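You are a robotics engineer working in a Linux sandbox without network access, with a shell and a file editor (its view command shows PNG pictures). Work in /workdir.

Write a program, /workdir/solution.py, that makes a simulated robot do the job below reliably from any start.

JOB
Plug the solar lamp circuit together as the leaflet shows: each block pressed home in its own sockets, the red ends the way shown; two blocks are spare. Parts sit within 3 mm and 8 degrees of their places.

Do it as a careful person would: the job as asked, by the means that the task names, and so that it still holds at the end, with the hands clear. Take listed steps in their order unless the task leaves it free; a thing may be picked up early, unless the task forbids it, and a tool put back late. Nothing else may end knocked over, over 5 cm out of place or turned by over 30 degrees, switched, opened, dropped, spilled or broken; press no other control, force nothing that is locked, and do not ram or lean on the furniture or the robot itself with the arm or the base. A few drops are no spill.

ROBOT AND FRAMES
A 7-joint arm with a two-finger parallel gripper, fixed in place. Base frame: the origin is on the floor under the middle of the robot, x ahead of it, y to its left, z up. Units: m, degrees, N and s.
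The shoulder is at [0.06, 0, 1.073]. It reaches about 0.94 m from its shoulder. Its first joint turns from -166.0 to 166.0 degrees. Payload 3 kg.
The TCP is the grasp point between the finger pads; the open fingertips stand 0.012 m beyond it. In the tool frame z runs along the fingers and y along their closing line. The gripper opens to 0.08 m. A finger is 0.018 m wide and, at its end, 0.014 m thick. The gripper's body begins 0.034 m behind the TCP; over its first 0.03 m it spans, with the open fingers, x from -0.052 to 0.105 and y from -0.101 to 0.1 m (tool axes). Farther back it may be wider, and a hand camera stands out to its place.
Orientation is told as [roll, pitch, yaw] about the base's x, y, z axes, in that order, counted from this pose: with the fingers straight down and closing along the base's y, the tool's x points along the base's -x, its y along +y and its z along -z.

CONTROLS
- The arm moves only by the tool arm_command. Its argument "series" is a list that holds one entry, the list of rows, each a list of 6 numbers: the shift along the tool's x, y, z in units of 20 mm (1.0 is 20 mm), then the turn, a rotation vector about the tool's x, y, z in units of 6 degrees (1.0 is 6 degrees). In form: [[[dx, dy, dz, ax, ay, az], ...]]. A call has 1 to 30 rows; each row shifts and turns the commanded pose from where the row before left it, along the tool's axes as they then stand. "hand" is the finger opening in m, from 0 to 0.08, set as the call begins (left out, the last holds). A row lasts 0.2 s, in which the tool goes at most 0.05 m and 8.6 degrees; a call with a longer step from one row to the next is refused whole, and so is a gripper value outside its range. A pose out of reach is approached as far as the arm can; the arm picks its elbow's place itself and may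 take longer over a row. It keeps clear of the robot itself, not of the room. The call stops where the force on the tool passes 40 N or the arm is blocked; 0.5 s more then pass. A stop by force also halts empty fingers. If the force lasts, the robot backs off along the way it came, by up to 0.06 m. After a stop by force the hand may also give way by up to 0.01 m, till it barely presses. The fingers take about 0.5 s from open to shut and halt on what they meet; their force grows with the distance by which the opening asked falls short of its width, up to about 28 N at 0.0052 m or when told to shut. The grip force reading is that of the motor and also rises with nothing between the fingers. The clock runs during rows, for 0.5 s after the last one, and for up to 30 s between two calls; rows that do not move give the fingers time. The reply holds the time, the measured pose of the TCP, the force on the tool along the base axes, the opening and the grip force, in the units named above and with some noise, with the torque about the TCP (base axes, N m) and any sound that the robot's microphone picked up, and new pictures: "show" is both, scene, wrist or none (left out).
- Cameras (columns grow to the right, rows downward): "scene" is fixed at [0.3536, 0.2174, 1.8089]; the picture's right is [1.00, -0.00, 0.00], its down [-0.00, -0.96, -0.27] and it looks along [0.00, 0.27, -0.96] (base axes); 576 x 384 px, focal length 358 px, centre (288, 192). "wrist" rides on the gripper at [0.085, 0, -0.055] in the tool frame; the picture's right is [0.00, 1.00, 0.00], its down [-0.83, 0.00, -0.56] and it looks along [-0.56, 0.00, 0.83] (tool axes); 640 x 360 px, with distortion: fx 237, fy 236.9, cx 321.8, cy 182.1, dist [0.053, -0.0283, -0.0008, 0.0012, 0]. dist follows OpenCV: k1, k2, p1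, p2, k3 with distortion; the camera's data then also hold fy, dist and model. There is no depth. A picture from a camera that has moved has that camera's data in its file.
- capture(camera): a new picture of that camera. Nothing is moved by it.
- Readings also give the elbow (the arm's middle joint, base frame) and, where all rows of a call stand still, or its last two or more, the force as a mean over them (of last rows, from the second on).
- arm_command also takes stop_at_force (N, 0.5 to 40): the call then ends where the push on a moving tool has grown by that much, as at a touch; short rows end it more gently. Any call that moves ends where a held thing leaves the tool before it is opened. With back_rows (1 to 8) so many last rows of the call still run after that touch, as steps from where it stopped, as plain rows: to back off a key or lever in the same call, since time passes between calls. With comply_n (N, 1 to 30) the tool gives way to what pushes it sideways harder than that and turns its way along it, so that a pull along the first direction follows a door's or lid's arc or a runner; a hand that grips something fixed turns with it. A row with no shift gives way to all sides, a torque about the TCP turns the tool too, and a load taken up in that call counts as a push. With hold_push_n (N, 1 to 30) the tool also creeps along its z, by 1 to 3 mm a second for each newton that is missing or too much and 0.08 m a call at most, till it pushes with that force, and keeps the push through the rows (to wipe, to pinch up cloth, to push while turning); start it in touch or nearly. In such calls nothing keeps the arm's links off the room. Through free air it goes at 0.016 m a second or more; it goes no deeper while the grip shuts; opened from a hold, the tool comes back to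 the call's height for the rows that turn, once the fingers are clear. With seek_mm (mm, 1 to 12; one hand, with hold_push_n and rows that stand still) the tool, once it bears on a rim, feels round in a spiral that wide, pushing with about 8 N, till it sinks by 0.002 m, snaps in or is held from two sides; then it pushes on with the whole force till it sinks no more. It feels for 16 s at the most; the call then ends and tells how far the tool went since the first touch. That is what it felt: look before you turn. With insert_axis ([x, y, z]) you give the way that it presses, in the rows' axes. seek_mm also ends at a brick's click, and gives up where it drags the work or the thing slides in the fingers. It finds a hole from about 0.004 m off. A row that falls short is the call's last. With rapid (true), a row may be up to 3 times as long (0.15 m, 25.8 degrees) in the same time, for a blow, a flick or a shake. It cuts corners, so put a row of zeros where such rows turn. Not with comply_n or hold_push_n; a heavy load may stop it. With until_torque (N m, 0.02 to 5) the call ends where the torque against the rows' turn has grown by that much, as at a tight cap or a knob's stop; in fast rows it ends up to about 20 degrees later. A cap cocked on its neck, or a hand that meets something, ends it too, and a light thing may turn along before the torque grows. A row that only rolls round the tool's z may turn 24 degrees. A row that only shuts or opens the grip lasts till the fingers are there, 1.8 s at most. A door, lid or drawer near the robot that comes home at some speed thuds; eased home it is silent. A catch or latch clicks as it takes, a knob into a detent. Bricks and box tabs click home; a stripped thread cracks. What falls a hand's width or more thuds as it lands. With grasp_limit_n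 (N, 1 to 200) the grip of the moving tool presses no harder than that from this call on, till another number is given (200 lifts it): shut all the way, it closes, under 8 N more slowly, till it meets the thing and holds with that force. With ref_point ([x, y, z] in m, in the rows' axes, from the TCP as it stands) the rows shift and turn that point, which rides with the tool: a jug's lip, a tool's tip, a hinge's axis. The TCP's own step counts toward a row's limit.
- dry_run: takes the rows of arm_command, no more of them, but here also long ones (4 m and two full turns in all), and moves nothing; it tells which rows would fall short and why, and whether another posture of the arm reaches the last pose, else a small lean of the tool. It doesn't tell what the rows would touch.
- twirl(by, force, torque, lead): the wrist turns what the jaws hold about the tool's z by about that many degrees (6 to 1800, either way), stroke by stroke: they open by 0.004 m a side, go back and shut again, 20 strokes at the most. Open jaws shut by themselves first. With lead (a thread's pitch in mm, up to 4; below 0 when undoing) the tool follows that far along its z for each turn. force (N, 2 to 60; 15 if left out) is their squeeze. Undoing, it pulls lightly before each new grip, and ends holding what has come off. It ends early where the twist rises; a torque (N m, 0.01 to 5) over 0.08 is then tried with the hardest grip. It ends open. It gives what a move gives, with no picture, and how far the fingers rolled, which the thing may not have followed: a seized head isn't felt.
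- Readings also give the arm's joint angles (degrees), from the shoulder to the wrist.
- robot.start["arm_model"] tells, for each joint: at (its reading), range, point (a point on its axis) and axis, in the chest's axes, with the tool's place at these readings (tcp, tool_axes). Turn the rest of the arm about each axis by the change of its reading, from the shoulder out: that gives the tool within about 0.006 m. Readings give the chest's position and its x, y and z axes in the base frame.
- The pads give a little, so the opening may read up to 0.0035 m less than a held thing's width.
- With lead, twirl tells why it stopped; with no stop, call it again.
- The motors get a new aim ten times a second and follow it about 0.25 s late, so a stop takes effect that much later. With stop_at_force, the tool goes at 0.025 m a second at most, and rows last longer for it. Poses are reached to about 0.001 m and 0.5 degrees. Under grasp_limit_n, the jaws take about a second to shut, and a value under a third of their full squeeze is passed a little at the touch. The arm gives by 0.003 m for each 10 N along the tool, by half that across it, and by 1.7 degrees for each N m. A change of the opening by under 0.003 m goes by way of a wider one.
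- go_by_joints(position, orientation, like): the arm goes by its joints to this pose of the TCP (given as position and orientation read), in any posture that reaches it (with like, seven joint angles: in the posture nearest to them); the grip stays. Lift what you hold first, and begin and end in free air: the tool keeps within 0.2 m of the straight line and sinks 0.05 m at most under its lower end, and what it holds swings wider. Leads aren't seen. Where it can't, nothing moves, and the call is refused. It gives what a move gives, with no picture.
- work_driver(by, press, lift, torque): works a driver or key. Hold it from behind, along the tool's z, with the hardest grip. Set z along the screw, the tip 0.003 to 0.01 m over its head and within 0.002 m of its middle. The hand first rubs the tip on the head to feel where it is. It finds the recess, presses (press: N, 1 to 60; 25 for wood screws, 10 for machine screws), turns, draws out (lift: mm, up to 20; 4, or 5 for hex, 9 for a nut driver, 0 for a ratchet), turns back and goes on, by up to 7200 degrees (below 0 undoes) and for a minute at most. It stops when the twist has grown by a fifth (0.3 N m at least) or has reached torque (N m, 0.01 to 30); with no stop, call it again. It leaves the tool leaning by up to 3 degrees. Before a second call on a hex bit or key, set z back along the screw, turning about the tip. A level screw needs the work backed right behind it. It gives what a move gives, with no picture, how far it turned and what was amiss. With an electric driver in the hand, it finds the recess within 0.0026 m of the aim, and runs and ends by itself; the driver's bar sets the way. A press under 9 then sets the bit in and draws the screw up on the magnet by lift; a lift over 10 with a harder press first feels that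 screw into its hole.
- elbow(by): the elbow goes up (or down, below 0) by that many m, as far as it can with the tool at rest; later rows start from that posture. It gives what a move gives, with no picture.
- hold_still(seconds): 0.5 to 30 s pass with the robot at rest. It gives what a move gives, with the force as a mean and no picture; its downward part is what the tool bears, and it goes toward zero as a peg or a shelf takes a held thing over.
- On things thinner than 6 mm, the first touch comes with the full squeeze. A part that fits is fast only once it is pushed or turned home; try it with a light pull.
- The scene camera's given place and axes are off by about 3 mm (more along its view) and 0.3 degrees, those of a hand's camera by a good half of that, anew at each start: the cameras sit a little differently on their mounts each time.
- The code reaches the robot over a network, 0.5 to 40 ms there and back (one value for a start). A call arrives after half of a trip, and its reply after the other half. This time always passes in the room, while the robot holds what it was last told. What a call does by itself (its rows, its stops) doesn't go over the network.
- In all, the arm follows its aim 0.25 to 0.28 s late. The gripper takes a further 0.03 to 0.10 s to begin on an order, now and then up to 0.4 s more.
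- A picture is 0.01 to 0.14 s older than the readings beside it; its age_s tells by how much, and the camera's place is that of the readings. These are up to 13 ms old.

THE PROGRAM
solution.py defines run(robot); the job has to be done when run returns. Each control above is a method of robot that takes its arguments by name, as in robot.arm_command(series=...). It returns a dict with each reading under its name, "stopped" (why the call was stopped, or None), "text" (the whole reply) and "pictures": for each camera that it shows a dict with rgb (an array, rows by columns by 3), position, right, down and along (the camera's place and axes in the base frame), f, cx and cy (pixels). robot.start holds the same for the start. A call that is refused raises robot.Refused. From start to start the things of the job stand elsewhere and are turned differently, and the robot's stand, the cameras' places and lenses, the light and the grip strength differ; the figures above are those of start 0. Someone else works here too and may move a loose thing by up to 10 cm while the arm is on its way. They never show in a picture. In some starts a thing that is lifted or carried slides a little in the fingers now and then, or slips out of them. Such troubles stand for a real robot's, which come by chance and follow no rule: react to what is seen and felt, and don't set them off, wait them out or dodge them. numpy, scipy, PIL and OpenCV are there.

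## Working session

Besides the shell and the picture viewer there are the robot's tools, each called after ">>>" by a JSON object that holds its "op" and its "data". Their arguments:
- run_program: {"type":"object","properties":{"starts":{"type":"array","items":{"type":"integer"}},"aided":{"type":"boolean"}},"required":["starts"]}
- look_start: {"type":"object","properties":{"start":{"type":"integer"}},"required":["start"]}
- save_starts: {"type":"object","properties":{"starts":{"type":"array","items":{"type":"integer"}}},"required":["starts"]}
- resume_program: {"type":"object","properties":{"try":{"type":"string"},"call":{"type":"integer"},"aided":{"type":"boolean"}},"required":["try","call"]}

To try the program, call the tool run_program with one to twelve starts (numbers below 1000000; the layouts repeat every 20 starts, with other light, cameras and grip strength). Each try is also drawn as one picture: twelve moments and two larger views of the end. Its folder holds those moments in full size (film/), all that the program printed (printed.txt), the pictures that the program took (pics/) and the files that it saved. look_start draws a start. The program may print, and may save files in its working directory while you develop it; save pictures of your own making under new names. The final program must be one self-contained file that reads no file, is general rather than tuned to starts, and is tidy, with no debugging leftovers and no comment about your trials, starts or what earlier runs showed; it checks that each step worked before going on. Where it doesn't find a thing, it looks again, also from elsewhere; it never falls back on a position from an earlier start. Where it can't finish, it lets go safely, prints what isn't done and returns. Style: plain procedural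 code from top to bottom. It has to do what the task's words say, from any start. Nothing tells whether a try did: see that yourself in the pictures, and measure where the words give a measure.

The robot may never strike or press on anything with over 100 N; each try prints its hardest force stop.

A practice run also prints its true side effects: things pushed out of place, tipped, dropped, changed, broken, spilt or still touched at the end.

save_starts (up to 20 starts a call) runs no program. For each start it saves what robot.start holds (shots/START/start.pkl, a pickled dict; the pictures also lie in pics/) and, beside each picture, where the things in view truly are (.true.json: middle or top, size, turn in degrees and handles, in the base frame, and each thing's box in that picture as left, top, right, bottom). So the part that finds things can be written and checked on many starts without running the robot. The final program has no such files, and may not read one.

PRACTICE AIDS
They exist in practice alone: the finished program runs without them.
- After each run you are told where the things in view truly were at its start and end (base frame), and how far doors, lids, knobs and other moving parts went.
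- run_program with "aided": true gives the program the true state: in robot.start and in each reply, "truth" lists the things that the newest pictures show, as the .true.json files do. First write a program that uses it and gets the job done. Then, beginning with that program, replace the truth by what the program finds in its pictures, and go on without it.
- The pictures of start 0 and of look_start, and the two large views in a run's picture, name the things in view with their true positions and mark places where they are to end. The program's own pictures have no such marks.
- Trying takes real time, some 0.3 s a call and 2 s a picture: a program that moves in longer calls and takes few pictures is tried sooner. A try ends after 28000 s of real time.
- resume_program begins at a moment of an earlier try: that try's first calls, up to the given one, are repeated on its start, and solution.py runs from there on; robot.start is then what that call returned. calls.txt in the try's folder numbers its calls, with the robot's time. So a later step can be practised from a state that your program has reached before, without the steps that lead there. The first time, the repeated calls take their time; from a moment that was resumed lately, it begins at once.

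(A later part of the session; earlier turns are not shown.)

View /workdir/runs/036_start200/film.png

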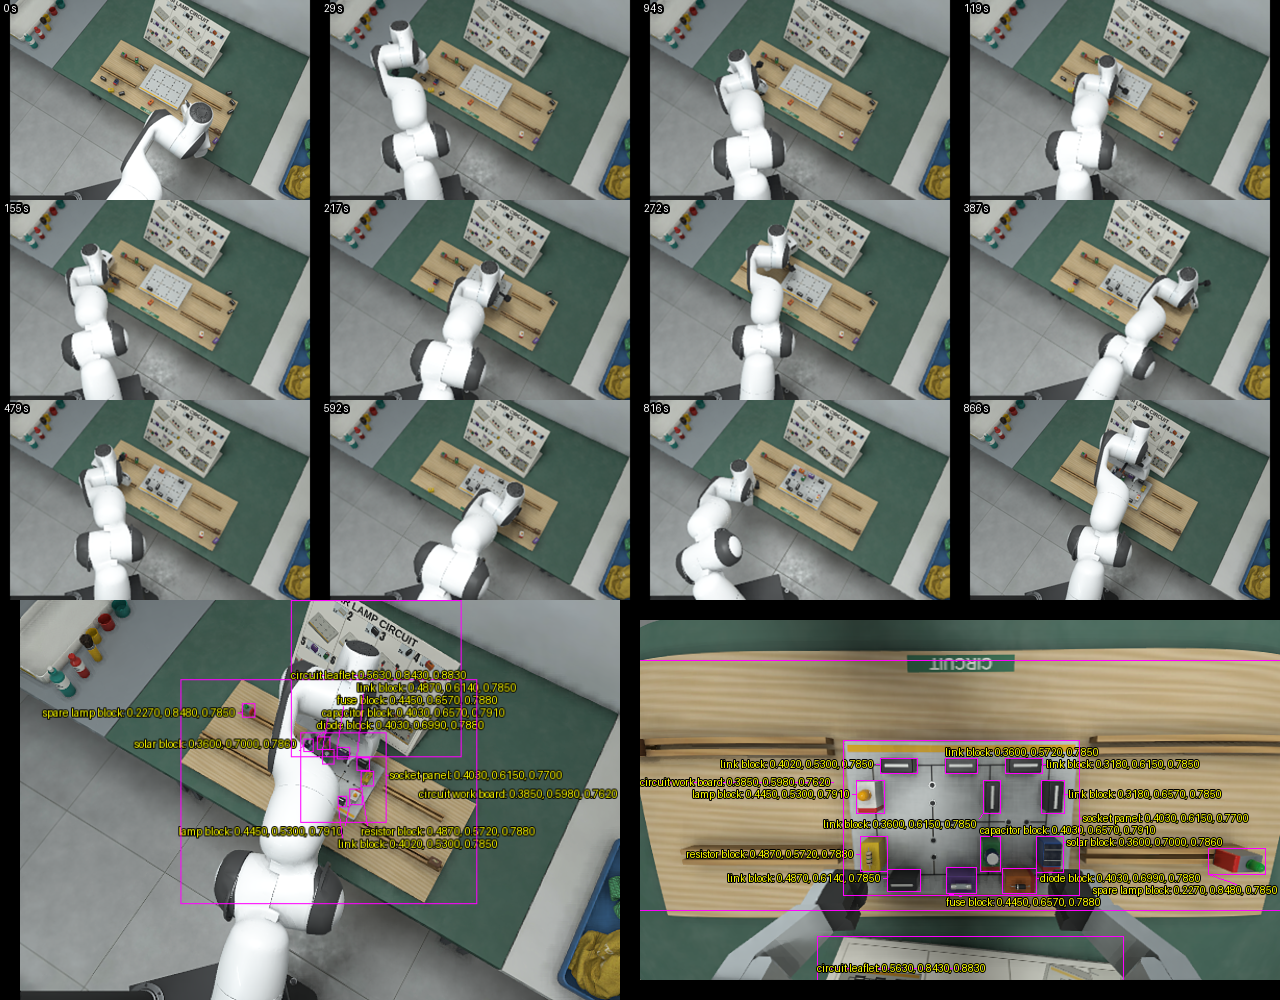

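```bash
cd /workdir; md5sum solution.py dev_036/solution_final.py; wc -l solution.py; ls runs | tail -15; sed -n 1,60p solution.py
```

```text
f91b589e0f2b6950b5bfad4bc40e7de2  solution.py
f91b589e0f2b6950b5bfad4bc40e7de2  dev_036/solution_final.py
1824 solution.py
035_start137
035_start138
035_start142
035_start143
035_start148
036_start200
036_start201
036_start202
036_start203
036_start204
036_start205
036_start206
036_start207
036_start208
036_start209
"""Plugs the solar lamp circuit together, in the leaflet's order.

The hand camera finds the panel and the blocks. A block that can't go straight into its sockets is first turned over
and stood in a rail. Each is pressed in till it clicks, and then looked at.
"""
import itertools
from collections import Counter
from types import SimpleNamespace

import cv2
import numpy as np
from scipy.optimize import least_squares, linear_sum_assignment
from scipy.spatial.transform import Rotation

# Lengths are in m and angles in degrees. A pose is a pair (position, rotation matrix).
MM = 0.001
X, Y, Z = np.eye(3)
FINGERS_DOWN = np.diag([-1.0, 1.0, -1.0])
# The tool's spin, beside the arm's bearing, at which the last joint is in the middle of its range.
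MIDDLE_SPIN = 45

# The panel's frame lies in its top face: x to the right, y away from the yellow stripe.
PANEL_HALF = np.array([118, 84]) * MM
PIN_X = 9.5 * MM
SLOTS = [(x * MM, y * MM, 0) for x in (-60, 0, 60) for y in (-60, 0, 60)]
SLOTS += [(x * MM, y * MM, 90) for x in (-90, -30, 30, 90) for y in (-30, 30)]
SOCKETS = np.array([[x + s * PIN_X * (a == 0), y + s * PIN_X * (a == 90), 0] for x, y, a in SLOTS for s in (-1, 1)])
NODES = np.round((SOCKETS - 0.03 * X) / 0.06) * 0.06 + 0.03 * X
BOARD_Z, TABLE_Z = -22 * MM, -31 * MM

CAMERA_DIP = 55.84
CAMERA_AT = np.array([85, 0, -55]) * MM
CAMERA_ALONG = np.array([-np.cos(np.radians(CAMERA_DIP)), 0, np.sin(np.radians(CAMERA_DIP))])
CAMERA = CAMERA_AT, np.array([Y, np.cross(CAMERA_ALONG, Y), CAMERA_ALONG]).T

# What is known in this run.
now = SimpleNamespace()


# ---------------------------------------------------------------- geometry

def turn(axis, degrees):
    return Rotation.from_rotvec(np.multiply.outer(degrees, axis), degrees=True).as_matrix()


def angle_between(a, b):
    return np.degrees(Rotation.from_matrix(np.swapaxes(a, -1, -2) @ b).magnitude())


def heading(v):
    return np.degrees(np.arctan2(v[..., 1], v[..., 0]))


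def place(pose, points):
    """Points given in a pose's frame; with a row of poses, for each of them."""
    shift = pose[0][:, None] if pose[0].ndim > 1 else pose[0]
    return np.asarray(points) @ np.swapaxes(pose[1], -1, -2) + shift


def local(pose, points):
```

>>> {"op": "run_program", "data": {"starts": [210,211,212,213,214,215,216,217,218,219]}}

```text
start 210: the program ran to its end; ended at 976 s after 462 calls; force stops 0; side effects: none; picture: runs/037_start210/film.png
truly, at the start (base frame, m): solar block middle [0.444, 0.483, 0.778], turned 104.0 degrees; diode block middle [0.683, -0.14, 0.78], turned -133.0 degrees; capacitor block middle [0.705, 0.377, 0.773], turned 45.0 degrees; fuse block middle [0.515, -0.189, 0.771], turned 149.0 degrees; resistor block middle [0.709, 0.495, 0.763], turned 179.0 degrees; lamp block middle [0.452, 0.091, 0.783], turned -40.0 degrees; link block middle [0.41, 0.439, 0.777], turned -177.0 degrees; link block middle [0.437, 0.167, 0.777], turned -31.0 degrees; link block middle [0.43, 0.329, 0.777], turned 78.0 degrees; link block middle [0.453, -0.082, 0.777], turned -135.0 degrees; link block middle [0.556, 0.61, 0.768], turned -145.0 degrees; link block middle [0.549, -0.008, 0.777], turned -48.0 degrees; circuit work board middle [0.545, 0.2, 0.762], turned -90.0 degrees; spare lamp block middle [0.61, 0.489, 0.785], turned -90.0 degrees; socket panel middle [0.57, 0.2, 0.77], turned -90.0 degrees
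truly, at the end (base frame, m): solar block middle [0.599, 0.29, 0.786], turned 0.0 degrees; diode block middle [0.629, 0.26, 0.788], turned 90.0 degrees; capacitor block middle [0.599, 0.23, 0.791], turned 0.0 degrees; fuse block middle [0.629, 0.2, 0.788], turned -90.0 degrees; resistor block middle [0.599, 0.11, 0.788], turned 180.0 degrees; lamp block middle [0.539, 0.11, 0.791], turned 0.0 degrees; link block middle [0.509, 0.14, 0.785], turned -90.0 degrees; link block middle [0.539, 0.29, 0.785], turned 1.0 degrees; link block middle [0.509, 0.26, 0.785], turned 91.0 degrees; link block middle [0.539, 0.23, 0.785], turned 0.0 degrees; link block middle [0.629, 0.14, 0.785], turned -90.0 degrees; link block middle [0.509, 0.2, 0.785], turned 90.0 degrees; socket panel middle [0.569, 0.2, 0.77], turned -90.0 degrees; circuit work board middle [0.545, 0.2, 0.762], turned -90.0 degrees; circuit leaflet middle [0.86, 0.193, 0.883], turned -96.0 degrees; spare lamp block middle [0.61, 0.489, 0.785], turned -90.0 degrees
Setback: the fuse block has slid in the fingers
Setback: the lift was stopped
The lamp block has slipped out.
All twelve blocks are plugged in.

start 211: the program ran to its end; ended at 1250 s after 583 calls; force stops 0; side effects: none; picture: runs/037_start211/film.png
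truly, at the start (base frame, m): solar block middle [0.482, 0.641, 0.769], turned 129.0 degrees; diode block middle [0.483, 0.35, 0.78], turned 151.0 degrees; capacitor block middle [0.353, 0.31, 0.782], turned -117.0 degrees; fuse block middle [0.402, -0.015, 0.78], turned -114.0 degrees; resistor block middle [0.395, 0.467, 0.78], turned 174.0 degrees; lamp block middle [0.37, 0.054, 0.783], turned 135.0 degrees; link block middle [0.627, 0.155, 0.777], turned 83.0 degrees; link block middle [0.42, 0.033, 0.777], turned 103.0 degrees; link block middle [0.447, 0.6, 0.768], turned -149.0 degrees; link block middle [0.601, -0.05, 0.766], turned 48.0 degrees; link block middle [0.66, 0.362, 0.768], turned 162.0 degrees; link block middle [0.582, -0.131, 0.777], turned -147.0 degrees; spare resistor block middle [0.44, -0.144, 0.782], turned -90.0 degrees; circuit leaflet middle [0.792, 0.092, 0.883], turned -95.0 degrees; socket panel middle [0.52, 0.2, 0.77], turned -90.0 degrees; circuit work board middle [0.495, 0.2, 0.762], turned -90.0 degrees
truly, at the end (base frame, m): solar block middle [0.549, 0.29, 0.786], turned 0.0 degrees; diode block middle [0.579, 0.26, 0.788], turned 89.0 degrees; capacitor block middle [0.549, 0.23, 0.791], turned 0.0 degrees; fuse block middle [0.579, 0.2, 0.788], turned -91.0 degrees; resistor block middle [0.549, 0.11, 0.788], turned 0.0 degrees; lamp block middle [0.489, 0.11, 0.791], turned 0.0 degrees; link block middle [0.459, 0.2, 0.785], turned -90.0 degrees; link block middle [0.459, 0.14, 0.785], turned -90.0 degrees; link block middle [0.489, 0.23, 0.785], turned 0.0 degrees; link block middle [0.579, 0.14, 0.785], turned -90.0 degrees; link block middle [0.489, 0.29, 0.785], turned 180.0 degrees; link block middle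 [0.459, 0.26, 0.785], turned -90.0 degrees; socket panel middle [0.519, 0.2, 0.77], turned -90.0 degrees; circuit work board middle [0.495, 0.2, 0.762], turned -90.0 degrees; circuit leaflet middle [0.792, 0.092, 0.883], turned -95.0 degrees; spare lamp block middle [0.56, 0.489, 0.785], turned -90.0 degrees
Setback: the link block isn't where it was
All twelve blocks are plugged in.

start 212: the program ran to its end; ended at 1263 s after 598 calls; force stops 0; side effects: none; picture: runs/037_start212/film.png
truly, at the start (base frame, m): solar block middle [0.132, 0.771, 0.778], turned -134.0 degrees; diode block middle [0.235, 0.502, 0.78], turned -50.0 degrees; capacitor block middle [0.034, 0.782, 0.759], turned -117.0 degrees; fuse block middle [0.704, 0.349, 0.78], turned -159.0 degrees; resistor block middle [0.349, 0.425, 0.78], turned -55.0 degrees; lamp block middle [0.609, 0.493, 0.783], turned 57.0 degrees; link block middle [0.289, 0.641, 0.777], turned -126.0 degrees; link block middle [0.466, 0.407, 0.766], turned 32.0 degrees; link block middle [0.161, 0.74, 0.777], turned 162.0 degrees; link block middle [0.629, 0.313, 0.777], turned 135.0 degrees; link block middle [0.209, 0.547, 0.777], turned -35.0 degrees; link block middle [0.778, 0.453, 0.768], turned -74.0 degrees
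truly, at the end (base frame, m): solar block middle [0.36, 0.629, 0.786], turned 44.0 degrees; diode block middle [0.403, 0.629, 0.788], turned 135.0 degrees; capacitor block middle [0.403, 0.587, 0.791], turned 44.0 degrees; fuse block middle [0.445, 0.587, 0.788], turned 135.0 degrees; resistor block middle [0.487, 0.502, 0.788], turned -135.0 degrees; lamp block middle [0.445, 0.459, 0.791], turned 45.0 degrees; link block middle [0.402, 0.459, 0.785], turned -45.0 degrees; link block middle [0.36, 0.544, 0.785], turned 45.0 degrees; link block middle [0.318, 0.587, 0.785], turned 45.0 degrees; link block middle [0.36, 0.502, 0.785], turned 135.0 degrees; link block middle [0.318, 0.544, 0.785], turned -44.0 degrees; link block middle [0.487, 0.544, 0.785], turned -45.0 degrees; socket panel middle [0.403, 0.544, 0.77], turned -45.0 degrees; circuit work board middle [0.386, 0.527, 0.762], turned -45.0 degrees; spare lamp block middle [0.227, 0.777, 0.785], turned -45.0 degrees; circuit leaflet middle [0.58, 0.807, 0.883], turned -27.0 degrees
All twelve blocks are plugged in.

start 213: the program ran to its end; ended at 1033 s after 488 calls; force stops 0; side effects: none; picture: runs/037_start213/film.png
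truly, at the start (base frame, m): solar block middle [0.024, 0.788, 0.768], turned -109.0 degrees; diode block middle [0.47, 0.372, 0.78], turned -148.0 degrees; capacitor block middle [-0.063, 0.654, 0.765], turned -17.0 degrees; fuse block middle [0.599, 0.404, 0.78], turned 19.0 degrees; resistor block middle [0.327, 0.803, 0.759], turned 53.0 degrees; lamp block middle [0.526, 0.338, 0.783], turned 148.0 degrees; link block middle [0.356, 0.685, 0.777], turned 122.0 degrees; link block middle [0.409, 0.308, 0.777], turned 51.0 degrees; link block middle [0.395, 0.64, 0.777], turned 166.0 degrees; link block middle [0.153, 0.544, 0.777], turned 137.0 degrees; link block middle [0.069, 0.522, 0.757], turned 78.0 degrees; link block middle [0.407, 0.461, 0.777], turned 179.0 degrees; circuit work board middle [0.279, 0.562, 0.762], turned -45.0 degrees; socket panel middle [0.297, 0.58, 0.77], turned -45.0 degrees
truly, at the end (base frame, m): solar block middle [0.255, 0.663, 0.786], turned 44.0 degrees; diode block middle [0.297, 0.662, 0.788], turned 134.0 degrees; capacitor block middle [0.296, 0.62, 0.791], turned 45.0 degrees; fuse block middle [0.339, 0.619, 0.788], turned 134.0 degrees; resistor block middle [0.38, 0.534, 0.788], turned -135.0 degrees; lamp block middle [0.337, 0.492, 0.791], turned 45.0 degrees; link block middle [0.253, 0.578, 0.785], turned -136.0 degrees; link block middle [0.211, 0.579, 0.785], turned 134.0 degrees; link block middle [0.212, 0.621, 0.785], turned 44.0 degrees; link block middle [0.253, 0.536, 0.785], turned 134.0 degrees; link block middle [0.381, 0.576, 0.785], turned 134.0 degrees; link block middle [0.295, 0.493, 0.785], turned 134.0 degrees; socket panel middle [0.296, 0.577, 0.77], turned -46.0 degrees; circuit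 work board middle [0.279, 0.562, 0.762], turned -45.0 degrees; circuit leaflet middle [0.483, 0.816, 0.883], turned -43.0 degrees; spare lamp block middle [0.121, 0.812, 0.785], turned -45.0 degrees
All twelve blocks are plugged in.

start 214: the program ran to its end; ended at 918 s after 428 calls; force stops 0; side effects: none; picture: runs/037_start214/film.png
truly, at the start (base frame, m): solar block middle [0.189, 0.446, 0.778], turned -177.0 degrees; diode block middle [0.578, 0.314, 0.78], turned -99.0 degrees; capacitor block middle [0.284, 0.641, 0.782], turned 105.0 degrees; fuse block middle [0.531, 0.224, 0.78], turned -53.0 degrees; resistor block middle [0.12, 0.526, 0.78], turned -93.0 degrees; lamp block middle [0.265, 0.247, 0.759], turned -160.0 degrees; link block middle [0.066, 0.555, 0.777], turned 160.0 degrees; link block middle [0.464, 0.328, 0.777], turned 152.0 degrees; link block middle [-0.005, 0.629, 0.777], turned -163.0 degrees; link block middle [0.63, 0.284, 0.777], turned -169.0 degrees; link block middle [0.074, 0.683, 0.777], turned -76.0 degrees; link block middle [0.274, 0.332, 0.777], turned -52.0 degrees; socket panel middle [0.332, 0.474, 0.77], turned -45.0 degrees; circuit work board middle [0.315, 0.456, 0.762], turned -45.0 degrees; spare resistor block middle [0.519, 0.174, 0.782], turned -45.0 degrees
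truly, at the end (base frame, m): solar block middle [0.289, 0.557, 0.786], turned 45.0 degrees; diode block middle [0.332, 0.557, 0.788], turned 135.0 degrees; capacitor block middle [0.332, 0.514, 0.791], turned 46.0 degrees; fuse block middle [0.374, 0.514, 0.788], turned 135.0 degrees; resistor block middle [0.417, 0.43, 0.788], turned -135.0 degrees; lamp block middle [0.375, 0.387, 0.791], turned 45.0 degrees; link block middle [0.29, 0.429, 0.785], turned 135.0 degrees; link block middle [0.247, 0.472, 0.785], turned -45.0 degrees; link block middle [0.247, 0.514, 0.785], turned 45.0 degrees; link block middle [0.29, 0.472, 0.785], turned -135.0 degrees; link block middle [0.417, 0.472, 0.785], turned -45.0 degrees; link block middle [0.332, 0.387, 0.785], turned 135.0 degrees; socket panel middle [0.332, 0.472, 0.77], turned -45.0 degrees; circuit work board middle [0.315, 0.456, 0.762], turned -45.0 degrees; circuit leaflet middle [0.498, 0.726, 0.883], turned -44.0 degrees; spare lamp block middle [0.156, 0.706, 0.785], turned -45.0 degrees
All twelve blocks are plugged in.

start 215: the program ran to its end; ended at 913 s after 418 calls; force stops 0; side effects: none; picture: runs/037_start215/film.png
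truly, at the start (base frame, m): solar block middle [0.11, 0.52, 0.778], turned 151.0 degrees; diode block middle [0.5, 0.274, 0.78], turned -128.0 degrees; capacitor block middle [0.013, 0.595, 0.782], turned 67.0 degrees; fuse block middle [0.4, 0.28, 0.782], turned 17.0 degrees; resistor block middle [0.17, 0.751, 0.78], turned -65.0 degrees; lamp block middle [0.465, 0.294, 0.783], turned 61.0 degrees; link block middle [0.152, 0.598, 0.777], turned -20.0 degrees; link block middle [0.272, 0.35, 0.777], turned -109.0 degrees; link block middle [0.354, 0.612, 0.777], turned 41.0 degrees; link block middle [0.34, 0.734, 0.768], turned 153.0 degrees; link block middle [0.063, 0.674, 0.777], turned -104.0 degrees; link block middle [0.323, 0.284, 0.777], turned -56.0 degrees; socket panel middle [0.297, 0.509, 0.77], turned -45.0 degrees; circuit work board middle [0.279, 0.491, 0.762], turned -45.0 degrees; spare lamp block middle [0.121, 0.742, 0.785], turned -45.0 degrees; spare resistor block middle [0.484, 0.209, 0.782], turned -45.0 degrees
truly, at the end (base frame, m): solar block middle [0.254, 0.593, 0.786], turned 45.0 degrees; diode block middle [0.296, 0.593, 0.788], turned 135.0 degrees; capacitor block middle [0.296, 0.55, 0.791], turned 45.0 degrees; fuse block middle [0.339, 0.55, 0.788], turned 135.0 degrees; resistor block middle [0.381, 0.465, 0.788], turned 45.0 degrees; lamp block middle [0.338, 0.423, 0.791], turned 45.0 degrees; link block middle [0.254, 0.466, 0.785], turned 135.0 degrees; link block middle [0.211, 0.508, 0.785], turned -46.0 degrees; link block middle [0.254, 0.508, 0.785], turned -135.0 degrees; link block middle [0.381, 0.508, 0.785], turned 135.0 degrees; link block middle [0.212, 0.551, 0.785], turned -135.0 degrees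; link block middle [0.296, 0.423, 0.785], turned -45.0 degrees; socket panel middle [0.296, 0.508, 0.77], turned -45.0 degrees; circuit work board middle [0.279, 0.491, 0.762], turned -45.0 degrees; spare lamp block middle [0.121, 0.742, 0.785], turned -45.0 degrees; circuit leaflet middle [0.482, 0.767, 0.883], turned -34.0 degrees
All twelve blocks are plugged in.

start 216: the program ran to its end; ended at 1093 s after 515 calls; force stops 0; side effects: none; picture: runs/037_start216/film.png
truly, at the start (base frame, m): solar block middle [0.57, 0.579, 0.769], turned 42.0 degrees; diode block middle [0.368, 0.353, 0.78], turned 130.0 degrees; capacitor block middle [0.105, 0.796, 0.773], turned 32.0 degrees; fuse block middle [0.505, 0.334, 0.78], turned -108.0 degrees; resistor block middle [0.175, 0.665, 0.78], turned 120.0 degrees; lamp block middle [0.578, 0.488, 0.774], turned 130.0 degrees; link block middle [0.247, 0.782, 0.777], turned -109.0 degrees; link block middle [0.279, 0.36, 0.777], turned 176.0 degrees; link block middle [0.084, 0.564, 0.777], turned -78.0 degrees; link block middle [0.33, 0.256, 0.768], turned 16.0 degrees; link block middle [0.16, 0.475, 0.777], turned -41.0 degrees; link block middle [0.48, 0.162, 0.777], turned 143.0 degrees; socket panel middle [0.368, 0.509, 0.77], turned -45.0 degrees; circuit work board middle [0.35, 0.491, 0.762], turned -45.0 degrees
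truly, at the end (base frame, m): solar block middle [0.325, 0.594, 0.786], turned 45.0 degrees; diode block middle [0.367, 0.594, 0.788], turned 135.0 degrees; capacitor block middle [0.367, 0.551, 0.791], turned 46.0 degrees; fuse block middle [0.41, 0.551, 0.788], turned -45.0 degrees; resistor block middle [0.452, 0.466, 0.788], turned -135.0 degrees; lamp block middle [0.41, 0.424, 0.791], turned 45.0 degrees; link block middle [0.325, 0.509, 0.785], turned 44.0 degrees; link block middle [0.282, 0.551, 0.785], turned 45.0 degrees; link block middle [0.367, 0.424, 0.785], turned -45.0 degrees; link block middle [0.452, 0.509, 0.785], turned 135.0 degrees; link block middle [0.282, 0.509, 0.785], turned -45.0 degrees; link block middle [0.325, 0.466, 0.785], turned 135.0 degrees; socket panel middle [0.367, 0.509, 0.77], turned -45.0 degrees; circuit work board middle [0.35, 0.491, 0.762], turned -45.0 degrees; spare lamp block middle [0.192, 0.742, 0.785], turned -45.0 degrees; circuit leaflet middle [0.563, 0.755, 0.883], turned -48.0 degrees
The solar block has slipped out.
Setback: the block was lost
All twelve blocks are plugged in.

start 217: the program ran to its end; ended at 941 s after 447 calls; force stops 1, the hardest at 40 N; side effects: none; picture: runs/037_start217/film.png
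truly, at the start (base frame, m): solar block middle [0.037, 0.792, 0.769], turned -58.0 degrees; diode block middle [0.566, 0.543, 0.78], turned -16.0 degrees; capacitor block middle [0.274, 0.815, 0.782], turned -108.0 degrees; fuse block middle [0.707, 0.349, 0.78], turned -27.0 degrees; resistor block middle [0.179, 0.712, 0.78], turned -98.0 degrees; lamp block middle [0.736, 0.432, 0.765], turned -2.0 degrees; link block middle [0.198, 0.581, 0.777], turned -166.0 degrees; link block middle [0.569, 0.486, 0.777], turned 125.0 degrees; link block middle [0.452, 0.374, 0.779], turned -179.0 degrees; link block middle [0.462, 0.264, 0.777], turned 159.0 degrees; link block middle [0.289, 0.47, 0.777], turned -159.0 degrees; link block middle [0.615, 0.279, 0.777], turned 161.0 degrees; spare resistor block middle [0.59, 0.245, 0.782], turned -45.0 degrees; socket panel middle [0.403, 0.544, 0.77], turned -45.0 degrees; circuit work board middle [0.385, 0.527, 0.762], turned -45.0 degrees
truly, at the end (base frame, m): solar block middle [0.359, 0.628, 0.786], turned 45.0 degrees; diode block middle [0.402, 0.628, 0.788], turned 135.0 degrees; capacitor block middle [0.402, 0.586, 0.791], turned 45.0 degrees; fuse block middle [0.444, 0.586, 0.788], turned 135.0 degrees; resistor block middle [0.487, 0.501, 0.788], turned -135.0 degrees; lamp block middle [0.445, 0.458, 0.791], turned 45.0 degrees; link block middle [0.317, 0.585, 0.785], turned 45.0 degrees; link block middle [0.487, 0.543, 0.785], turned 135.0 degrees; link block middle [0.402, 0.458, 0.785], turned 135.0 degrees; link block middle [0.317, 0.543, 0.785], turned -45.0 degrees; link block middle [0.36, 0.501, 0.785], turned 135.0 degrees; link block middle [0.36, 0.543, 0.785], turned -135.0 degrees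; socket panel middle [0.402, 0.543, 0.77], turned -45.0 degrees; circuit work board middle [0.385, 0.527, 0.762], turned -45.0 degrees; circuit leaflet middle [0.626, 0.757, 0.883], turned -28.0 degrees; spare lamp block middle [0.227, 0.777, 0.785], turned -45.0 degrees
All twelve blocks are plugged in.

start 218: the program ran to its end; ended at 926 s after 426 calls; force stops 0; side effects: none; picture: runs/037_start218/film.png
truly, at the start (base frame, m): solar block middle [0.284, 0.74, 0.778], turned -65.0 degrees; diode block middle [0.514, 0.17, 0.78], turned 129.0 degrees; capacitor block middle [0.156, 0.688, 0.782], turned 34.0 degrees; fuse block middle [0.611, 0.419, 0.78], turned 147.0 degrees; resistor block middle [0.1, 0.605, 0.78], turned 13.0 degrees; lamp block middle [0.554, 0.518, 0.774], turned 77.0 degrees; link block middle [-0.006, 0.75, 0.768], turned -4.0 degrees; link block middle [0.668, 0.331, 0.777], turned -151.0 degrees; link block middle [0.059, 0.671, 0.777], turned -32.0 degrees; link block middle [0.318, 0.278, 0.757], turned -126.0 degrees; link block middle [0.156, 0.53, 0.777], turned -50.0 degrees; link block middle [0.284, 0.433, 0.777], turned -36.0 degrees; spare resistor block middle [0.554, 0.209, 0.782], turned -45.0 degrees
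truly, at the end (base frame, m): solar block middle [0.325, 0.593, 0.786], turned 44.0 degrees; diode block middle [0.367, 0.593, 0.788], turned 135.0 degrees; capacitor block middle [0.367, 0.55, 0.791], turned 45.0 degrees; fuse block middle [0.409, 0.55, 0.788], turned -46.0 degrees; resistor block middle [0.451, 0.465, 0.788], turned -135.0 degrees; lamp block middle [0.409, 0.423, 0.791], turned 45.0 degrees; link block middle [0.324, 0.508, 0.785], turned -135.0 degrees; link block middle [0.282, 0.551, 0.785], turned -135.0 degrees; link block middle [0.366, 0.423, 0.785], turned -45.0 degrees; link block middle [0.452, 0.507, 0.785], turned 135.0 degrees; link block middle [0.324, 0.466, 0.785], turned -45.0 degrees; link block middle [0.282, 0.508, 0.785], turned 134.0 degrees; socket panel middle [0.367, 0.508, 0.77], turned -45.0 degrees; circuit work board middle [0.35, 0.491, 0.762], turned -45.0 degrees; circuit leaflet middle [0.571, 0.718, 0.883], turned -38.0 degrees; spare lamp block middle [0.192, 0.742, 0.785], turned -45.0 degrees
All twelve blocks are plugged in.

start 219: the program ran to its end; ended at 1172 s after 545 calls; force stops 0; side effects: none; picture: runs/037_start219/film.png
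truly, at the start (base frame, m): solar block middle [0.22, 0.719, 0.778], turned -106.0 degrees; diode block middle [0.484, 0.513, 0.771], turned 132.0 degrees; capacitor block middle [-0.044, 0.593, 0.766], turned -113.0 degrees; fuse block middle [0.353, 0.237, 0.78], turned -154.0 degrees; resistor block middle [0.104, 0.48, 0.78], turned -133.0 degrees; lamp block middle [0.479, 0.327, 0.768], turned 130.0 degrees; link block middle [0.217, 0.826, 0.765], turned -140.0 degrees; link block middle [0.448, 0.554, 0.768], turned -125.0 degrees; link block middle [-0.064, 0.803, 0.768], turned -20.0 degrees; link block middle [0.453, 0.298, 0.777], turned -74.0 degrees; link block middle [-0.138, 0.728, 0.768], turned -81.0 degrees; link block middle [0.204, 0.375, 0.777], turned -83.0 degrees; spare resistor block middle [0.448, 0.245, 0.782], turned -45.0 degrees; socket panel middle [0.262, 0.544, 0.77], turned -45.0 degrees
truly, at the end (base frame, m): solar block middle [0.219, 0.629, 0.786], turned 45.0 degrees; diode block middle [0.261, 0.628, 0.788], turned 135.0 degrees; capacitor block middle [0.261, 0.586, 0.791], turned 44.0 degrees; fuse block middle [0.304, 0.586, 0.788], turned 134.0 degrees; resistor block middle [0.346, 0.501, 0.788], turned -135.0 degrees; lamp block middle [0.303, 0.459, 0.791], turned 44.0 degrees; link block middle [0.346, 0.543, 0.785], turned -45.0 degrees; link block middle [0.261, 0.459, 0.785], turned -45.0 degrees; link block middle [0.219, 0.544, 0.785], turned 45.0 degrees; link block middle [0.176, 0.544, 0.785], turned -45.0 degrees; link block middle [0.176, 0.586, 0.785], turned -135.0 degrees; link block middle [0.218, 0.501, 0.785], turned -45.0 degrees; socket panel middle [0.261, 0.544, 0.77], turned -45.0 degrees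; circuit work board middle [0.244, 0.527, 0.762], turned -45.0 degrees; circuit leaflet middle [0.473, 0.745, 0.883], turned -48.0 degrees; spare lamp block middle [0.086, 0.777, 0.785], turned -45.0 degrees
Setback: the link block has slid in the fingers
Setback: the link block has slid in the fingers
Setback: the link block has slid in the fingers
Setback: the solar block doesn't go in
All twelve blocks are plugged in.
```

```bash
cd /workdir; ls runs/037_start217; grep -n -i "force\|stop" runs/037_start217/calls.txt | grep -v "stop_at_force" | head -20; head -c 1500 runs/037_start217/calls.txt; echo; cat runs/037_start217/printed.txt | head
```

```text
calls.txt
film
film.png
pics
printed.txt
solution.py
1 1.2 s arm_command
2 3.9 s arm_command
3 6.0 s dry_run
4 8.8 s arm_command
5 8.9 s dry_run
6 11.8 s arm_command
7 12.0 s dry_run
8 14.7 s arm_command
9 14.8 s dry_run
10 18.0 s arm_command
11 18.1 s dry_run
12 21.0 s arm_command
13 22.6 s elbow
14 22.6 s dry_run
15 27.7 s arm_command
16 27.9 s dry_run
17 30.2 s arm_command
18 30.4 s dry_run
19 32.9 s arm_command
20 33.1 s dry_run
21 35.4 s arm_command
22 35.5 s dry_run
23 37.7 s arm_command
24 37.9 s dry_run
25 40.2 s arm_command
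26 40.4 s dry_run
27 42.7 s arm_command
28 42.9 s dry_run
29 45.2 s arm_command
30 74.4 s dry_run
31 79.0 s arm_command
32 79.3 s dry_run
33 83.2 s arm_command
34 83.5 s dry_run
35 86.0 s arm_command
36 90.8 s dry_run
37 97.4 s arm_command
38 99.5 s arm_command
39 101.9 s arm_command
40 103.3 s arm_command
41 105.0 s arm_command
42 106.1 s arm_command
43 106.9 s arm_command
44 108.9 s arm_command
45 110.0 s arm_command
46 111.7 s elbow
47 111.8 s dry_run
48 117.3 s arm_command
49 119.2 s arm_command
50 121.4 s arm_command
51 123.1 s arm_command
52 124.2 s arm_command
53 125.3 s arm_command
54 128.1 s arm_command
55 129.6 s arm_command
56 131.2 s arm_command
57 132.7 s arm_command
58 134.4 s arm_command
59 136.3 s elbow
60 136.3 s dry_run
61 138.1 s arm_command
62 138.4 s dry_run
63 141.1 s arm_command
64 141.4 s dry_run
65 145.5 s arm_command
66 149.7 s dry_run
67 154.6 s arm_command
68 157.1 s arm_command
69 158.6 s arm_command
70 160.3 s arm_command
71 161.8 s arm_command
72 163.8 s arm_command
73
All twelve blocks are plugged in.
```

```bash
cd /workdir; grep -n "^def " solution.py | awk -F'[ (:]' '{printf "%s:%s ", $1, $3}'
```

```text
42:turn 46:angle_between 50:heading 54:place 60:local 64:join 68:inverse 73:raised 77:corners 84:nudged 89:climb 105:forward 121:lean_and_spin 132:reach 154:line 164:rows_for 173:read_pose 178:tool_pose 183:camera_pose 190:make_view 206:eye 214:project 219:sample 226:plane_grid 231:finger_boxes 239:paint 249:log_grey 255:match_panel 285:spot_sockets 314:fit_panel 341:find_wood 394:find_white 401:plain_tones 406:tones 420:likeness 427:sheet_pose 431:scenery 438:edges 447:changed 451:study 469:fit_outline 501:locate_board 506:locate_leaflet 535:face_points 544:edge_points 558:make_shape 589:in_sight 598:unblocked 610:camera_seen_from 617:colour_match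 636:edges_seen 647:edge_match 665:merit 669:one 673:covered 679:floor_under 687:resting 693:tilt_from_rest 697:refine 704:judge 719:flipped 723:red_end_lead 729:views_on 736:search 759:sightings 802:hand_points 809:cells 813:height_map 828:above 833:is_clear 842:ease 854:take 858:stack 862:carried 871:in_free_air 883:send 903:wait 907:slide 911:approach 928:would_reach 937:at_home 943:route 957:rise 976:unwind 994:travel 1009:look 1022:aimed 1028:view_from 1038:find_panel 1057:survey_views 1068:overview 1075:get_bearings 1096:settled 1113:others 1117:missing_kinds 1121:discover 1147:scan 1169:survey 1178:close_views 1208:inspect 1220:loose 1224:follow_panel 1247:seats 1254:free_grasps 1272:within_reach 1281:grasps_of 1295:pinches_of 1322:into_slot 1335:free_spots 1356:onto_bench 1382:ways_on 1399:plans_for 1407:shifts_for 1419:shifted 1423:drags_of 1440:leads_on 1460:has_hold 1468:see_held 1502:pick_up 1529:push 1534:let_go 1547:line_up 1562:short_of 1569:downward 1574:lay_down 1584:set_down_here 1594:stand_in_rail 1611:plug_in 1641:not_in_seat 1652:check_seated 1661:deliver 1681:take_first 1694:drag_out 1715:clear_round 1723:trouble_with 1729:in_the_way 1734:fetch 1752:steps_left 1756:work_on 1764:assemble 1787:back_off 1794:finish 1808:run 
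```

```bash
cd /workdir; sed -n 1455,1824p solution.py
```

```text
WIDE_OPEN = 0.08
# How often a step is tried, counting the moves that turn a block over.
MOST_ROUNDS = 20


def has_hold():
    """Whether something is still between the fingers."""
    if now.held and now.reply["gripper_width"] < 8 * MM:
        print("The", now.held.kind, "block has slipped out.")
        now.held, now.lost_at = None, tool_pose()[0]
    return now.held is not None


def see_held(view):
    """Measures by its edges how the block sits in the fingers. Tells whether it sits much as was thought.
    The grasp tells more than a single picture does, so it takes a clear gain to believe that the block has slid."""
    held = now.held
    if not held.sure:
        return False
    views = unblocked([changed(view, free=np.ones_like(view.free), edge=edges(view))], [])
    units = np.array([MM, MM, MM, 0.01, 0.01, 0.01])
    steady, sliding = (0.25, 0.3, 0.25, 0.6, 0.8, 0.6), (2, 0.3, 2, 0.6, 8, 0.6)

    def match(by):
        return edge_match(held.kind, views, join(view.tool, nudged(held.gripped, by * units)))

    def fit(start, spread, give, rounds):
        def rating(by):
            unlikely = (by / give) ** 2
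            return match(by) - np.where(np.less(give, 1), unlikely, 20 * np.log1p(unlikely / 20)).sum(1)

        best = start + climb(lambda by: rating(start + by), np.array(spread), rounds)
        return rating(best[None])[0], best

    kept_rating, kept = fit(np.zeros(6), (0.5, 0.3, 0.5, 1, 1.5, 1), steady, 10)
    tries = [fit(np.array([x, 0, z, 0, roll, 0]), (2, 0.3, 2, 0.5, 8, 0.5), sliding, 6)
             for x, z in ((0, 0), (4, 3), (-4, -3), (0, 7), (4, -3), (-4, 3), (0, 13)) for roll in (-20, 0, 20)]
    slid_rating, slid = fit(max(tries, key=lambda found: found[0])[1], (1, 0.3, 1, 1, 4, 1), sliding, 12)
    has_slid = slid_rating > kept_rating + 25
    shift, before = slid if has_slid else kept, held.pose
    held.sure = match(shift[None])[0] > 25
    if held.sure:
        held.pose = nudged(held.gripped, shift * units)
        held.gripped = held.pose if has_slid else held.gripped
    return held.sure and np.linalg.norm(held.pose[0] - before[0]) < 3.5 * MM and angle_between(held.pose[1], before[1]) < 7


def pick_up(block, grasp):
    """Takes a block with this grasp; False if the hand can't get there."""
    ready = grasp.tool[0] + grasp.upward * 0.015, grasp.tool[1]
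    hover = in_free_air(ready, hand_points(grasp.width, grasp.opening))
    if not travel(hover, then=[grasp.tool], hand=float(grasp.opening), show="wrist"):
        return False
    view = study(look())
    fit = refine(block.kind, unblocked([view], others(block)), block.pose, np.array([1, 1, 0, 0, 0, 0.5]), 8)
    sight = block.pose[0] - eye(view)[0]
    aside = np.linalg.norm(np.cross(sight, fit.pose[0] - block.pose[0])) / np.linalg.norm(sight)
    if fit.gone or fit.pixels > 300 and aside > 3 * MM:
        raise Setback(f"the {block.kind} block isn't where it was")
    approach(grasp.tool, grasp.upward, (0.02, 0.008, 0), 1.2 * MM)
    tool = tool_pose()
    wait(2, hand=0)
    width = now.reply["gripper_width"]
    if not (-4 * MM < width - grasp.width < 2 * MM if grasp.exact else 0.012 < width < grasp.opening - 3 * MM):
        wait(2, hand=float(grasp.opening))
        raise Setback(f"the fingers didn't shut on the {block.kind} block")
    pose = grasp.held[0] + (grasp.tool[0] - tool[0]) @ tool[1] * [1, 0, 1], grasp.held[1]
    now.held = SimpleNamespace(kind=block.kind, width=max(width, grasp.width * grasp.exact), lay=block.pose[1],
                               sure=grasp.exact, pose=pose, gripped=pose, tries=0)
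    now.blocks = others(block)
    rise()
    return True


def push():
    """How hard the bench pushes the hand up."""
    return now.reply.get("mean force", now.reply["contact_force"])[2]


def let_go(unloaded):
    """Takes the load off the held block, opens the fingers and lifts the hand. Gives the block as it is left."""
    wait(3)
    if push() - unloaded > 3:
        slide(raised(tool_pose(), (push() - unloaded - 1) / 3300))
    block = SimpleNamespace(kind=now.held.kind, pose=join(tool_pose(), now.held.pose), pixels=0)
    opening = min(WIDE_OPEN, now.held.width + RELEASE)
    now.held = None
    now.blocks.append(block)
    wait(2, hand=float(opening))
    return block


def line_up(pose, depth):
    """Brings the held block over the pose that a function gives, in which its pins are so deep in their holes,
    and measures it again there. Gives the tool's pose for that."""
    approach(join(pose(), inverse(now.held.pose)), Z, [depth + 0.011], show="wrist")
    view = look()
    if not has_hold():
        raise Setback("the block was lost")
    follow_panel([view])
    if not see_held(view) and now.held.sure:
        raise Setback(f"the {now.held.kind} block has slid in the fingers")
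    tool = join(pose(), inverse(now.held.pose))
    approach(tool, Z, [depth + 0.006, depth + 0.003], 0.9 * MM)
    return tool


def short_of(tool):
    """How far the hand is above a pose."""
    if not has_hold():
        raise Setback("the block was lost")
    return tool_pose()[0][2] - tool[0][2]


def downward():
    """Straight down, in the tool's axes."""
    return [float(v) for v in -tool_pose()[1][2]]


def lay_down(pose):
    """Lowers the held block till it touches, and leaves it there."""
    wait(3)
    unloaded, tool = push(), join(pose, inverse(now.held.pose))
    slide(raised(tool, 0.015), 0.01, stop_at_force=3) and slide(raised(tool, -0.012), 1.2 * MM, stop_at_force=3)
    short_of(tool)
    let_go(unloaded)
    rise()


def set_down_here():
    """Lowers the held block where it is till it touches, and leaves it there."""
    wait(3)
    unloaded, lowest = push(), place(tool_pose(), carried())[:, 2].min()
    slide(raised(tool_pose(), now.bench[0][2] + TABLE_Z - 0.005 - lowest), 3 * MM, stop_at_force=3)
    if has_hold():
        let_go(unloaded)
    rise()


def stand_in_rail(pose):
    """Sets the held block's pins into a rail's groove, and leaves it there."""
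    see_held(look())
    wait(3)
    unloaded, depth = push(), PIN_LENGTH - RAIL_GAP
    for width in (3, 4, 5):
        tool = line_up(lambda: pose, depth)
        slide(tool, 1.2 * MM, stop_at_force=4)
        if short_of(tool) > 3 * MM:
            wait(hold_push_n=7, seek_mm=width, insert_axis=downward())
        if short_of(tool) < 3 * MM:
            let_go(unloaded)
            return rise()
        slide(raised(tool, depth + 0.012))
    raise Setback(f"the {now.held.kind} block doesn't go into the rail")


def plug_in(slot, seat):
    """Lines the held block's pins up over a slot and presses it home, till it clicks."""
    kind, on_panel, view = now.held.kind, join(inverse(now.panel), seat), look()
    follow_panel([view])
    if not see_held(view):
        raise Setback(f"the {kind} block has slid in the fingers")
    wait(3)
    unloaded = push()
    for width in (3, 4, 5):
        tool = line_up(lambda: join(now.panel, on_panel), PIN_LENGTH)
        now.snapped = False
        slide(raised(tool, -3.5 * MM), 2 * MM, stop_at_force=8)
        if short_of(tool) > PIN_LENGTH - 4 * MM and not now.snapped:
            wait(hold_push_n=10, seek_mm=width, insert_axis=downward())
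        if not now.snapped and short_of(tool) < PIN_LENGTH - 3 * MM:
            slide(raised(tool, -8 * MM), 2 * MM, stop_at_force=18, comply_n=4)
        if short_of(tool) < 5 * MM and now.snapped:
            break
        slide(raised(tool_pose(), PIN_LENGTH + 0.014 - short_of(tool)), 4 * MM)
    else:
        now.held.sure = False
        raise Setback(f"the {kind} block doesn't go in")
    block = let_go(unloaded)
    block.pose, block.slot = join(now.panel, on_panel), slot
    now.seated.append(block)
    rise()
    wait(2, hand=WIDE_OPEN, show="wrist")
    check_seated([look()], [block])


def not_in_seat(views, blocks):
    """Those of these blocks that the pictures don't show in their seats, or show the wrong way round."""
    follow_panel(views)
    views, wrong = [study(view) for view in views], []
    for block in blocks:
        clear = unblocked(views, others(block))
        if judge(block.kind, clear, block.pose).gone or red_end_lead(block.kind, clear, block.pose) < -0.7:
            wrong.append(block)
    return wrong


def check_seated(views, blocks):
    """Counts those blocks as loose again that don't sit right, both in these pictures and at a closer look."""
    for block in not_in_seat(views, blocks):
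        if not_in_seat(close_views(block.pose[0], 3), [block]):
            print("The", block.kind, "block doesn't sit right.")
            now.seated = [other for other in now.seated if other is not block]
            del block.slot


def deliver(slot):
    """Brings the held block into a slot if it can go straight in, or else puts it down better than it lay.
    If that keeps failing, it is set down just as it was picked up, to be taken anew."""
    see_held(look())
    held, heights = now.held, height_map()
    held.tries += 1
    grasp = SimpleNamespace(tool=tool_pose(), held=held.pose, width=held.width, cost=0, family=None, exact=held.sure)
    ways = [] if held.tries > 3 else list(itertools.islice(ways_on(held.kind, slot, held.lay, [grasp], heights, slack=1), 12))
    promising = (way for way in ways if leads_on(held.kind, slot, way[1], heights))
    as_it_lay = onto_bench(held.kind, held.lay[None], [grasp], heights, slack=1.5)
    put = {"slot": lambda seat: plug_in(slot, seat), "rail": stand_in_rail, "level": lay_down}
    for _, pose, spot in itertools.chain(promising, ways, as_it_lay):
        tool = join(pose, inverse(held.pose))
        if travel(in_free_air(tool, carried()), then=[tool], show="wrist"):
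            return put[spot](pose)
    if held.tries < 3:
        raise Setback(f"there is no place for the {held.kind} block")
    set_down_here()


def take_first(block, slot, tight=False):
    """Picks a block up with the best grasp that the hand gets to; False if there is none."""
    tried = set()
    for grasp, _, _ in plans_for(block, slot, tight):
        if grasp.family not in tried:
            tried.add(grasp.family)
            if pick_up(block, grasp):
                return True
            if len(tried) > 12:
                break
    return False


def drag_out(block):
    """Slides a block out of a corner, in short strokes with the fingertips on its top; False if there is no way to."""
    for tool, shift in drags_of(block):
        if travel(in_free_air(tool, hand_points(0, 0)), then=[tool, (tool[0] + shift, tool[1])], hand=0, show="wrist"):
            break
    else:
        return False
    approach(tool, Z, (0.015, 0.005), 1.2 * MM)
    wait(5, hold_push_n=5, insert_axis=downward())
    strokes = round(np.linalg.norm(shift) / (3 * MM))
    for _ in range(strokes):
        slide((tool_pose()[0] + shift / strokes, tool[1]), 1.6 * MM, hold_push_n=5, insert_axis=downward(), stop_at_force=14)
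        if now.reply["stopped"] or np.linalg.norm(now.reply["contact_force"]) > 14 or tool_pose()[0][2] < tool[0][2] - 4 * MM:
            break
    rise()
    before, block.pose = block.pose[0], shifted(block, shift / 2).pose
    if np.linalg.norm(inspect(block.kind, block.pose[0]).pose[0] - before) < 8 * MM:
        raise Setback(f"the {block.kind} block didn't slide")
    return True


def clear_round(block, slot):
    """Picks up a neighbour that keeps the hand from a block; False if that wouldn't help."""
    neighbours = [other for other in others(block, *now.seated) if "spare" not in other.kind]
    neighbours.sort(key=lambda other: np.linalg.norm(other.pose[0] - block.pose[0]))
    return any(any(plans_for(block, slot, without=[other])) and take_first(inspect(other.kind, other.pose[0]), None)
               for other in neighbours[:3] if np.linalg.norm(other.pose[0] - block.pose[0]) < 0.1)


def trouble_with(block):
    """How awkward a block is to fetch. After setbacks, chance has a say."""
    off_reach = abs(np.linalg.norm((block.pose[0] - now.shoulder)[:2]) - 0.5)
    return off_reach + 0.3 * (block.pose[1][2, 2] < 0.9) + now.random.uniform(0, 0.1 * now.setbacks)


def in_the_way(kind, slot):
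    """The loose blocks that lie on or by a slot."""
    return [block for block in others(*now.seated) if np.linalg.norm(block.pose[0] - seats(kind, slot)[0][0]) < 0.045]


def fetch(kind, slot):
    """Picks up a block of this kind or, first, makes room for that."""
    if now.lost_at is not None:
        spot, now.lost_at = now.lost_at * [1, 1, 0] + Z * floor_under(now.lost_at), None
        scan(close_views(spot, 3), spot, (0.2, 0.2))
    if not loose(kind) or len(missing_kinds()) > len(now.unfound):
        survey()
        now.unfound = missing_kinds()
    if not loose(kind):
        raise Setback(f"no {kind} block is to be seen")
    block = min(in_the_way(kind, slot) or loose(kind), key=trouble_with)
    block, slot = inspect(block.kind, block.pose[0]), slot if block.kind == kind else None
    means = [lambda: take_first(block, slot), lambda: clear_round(block, slot),
             lambda: drag_out(block), lambda: take_first(block, slot, tight=True)]
    if not any(attempt() for attempt in np.roll(means, -(now.setbacks // 3))):
        raise Setback(f"the hand can't get at the {block.kind} block")


def steps_left():
    return [(kind, slot) for kind, slot in CIRCUIT if all(block.slot != slot for block in now.seated)]


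def work_on(kind, slot):
    """Moves one block: into the slot, or on its way there."""
    if not has_hold():
        fetch(kind, slot)
    if has_hold():
        deliver(slot if now.held.kind == kind and not in_the_way(kind, slot) else None)


def assemble():
    """Works through the leaflet's steps and checks them all, with a new look after each setback."""
    rounds = Counter()
    while max(rounds.values(), default=0) < MOST_ROUNDS:
        step = next(iter(steps_left()), None)
        rounds[step] += 1
        try:
            if now.panel_lost:
                follow_panel(close_views(now.panel[0], 3))
            if step:
                work_on(*step)
            else:
                check_seated(close_views(now.panel[0], 3) + overview(), now.seated)
                if not steps_left():
                    return
            now.setbacks = 0
        except Setback as setback:
            print("Setback:", setback)
            now.setbacks += 1
            has_hold()
            back_off()


def back_off():
    """Lifts the hand into free air, whatever has happened."""
    for _ in range(3):
        if slide(in_free_air(tool_pose(), carried()), 0.02):
            return


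def finish():
    """Puts down what is still held and takes the hand away from the work."""
    for put_down in (lambda: deliver(None), set_down_here):
        try:
            if has_hold():
                put_down()
        except Setback as setback:
            print("Setback:", setback)
        back_off()
    way = tool_pose()[0][2] < now.panel[0][2] + 0.12 and route(at_home(tool_pose()))
    if way:
        send(way, hand=WIDE_OPEN)


def run(robot):
    vars(now).clear()
    vars(now).update(robot=robot, reply=robot.start, mount=np.zeros(6), correction=(np.zeros(3), np.eye(3)),
                     random=np.random.default_rng(0), blocks=[], seated=[],
                     held=None, lost_at=None, unfound=[], snapped=False, panel_lost=False, surveys=0, setbacks=0,
                     shoulder=np.array(robot.start["chest position"]) + robot.start["arm_model"]["point"][0])
    try:
        get_bearings()
    except Setback as setback:
        print("Nothing is plugged in:", setback)
        return
    assemble()
    finish()
    for kind, slot in steps_left():
        print(f"Not done: the {kind} block at {slot[:2]} mm on the panel.")
    if not steps_left():
        print("All twelve blocks are plugged in.")
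```

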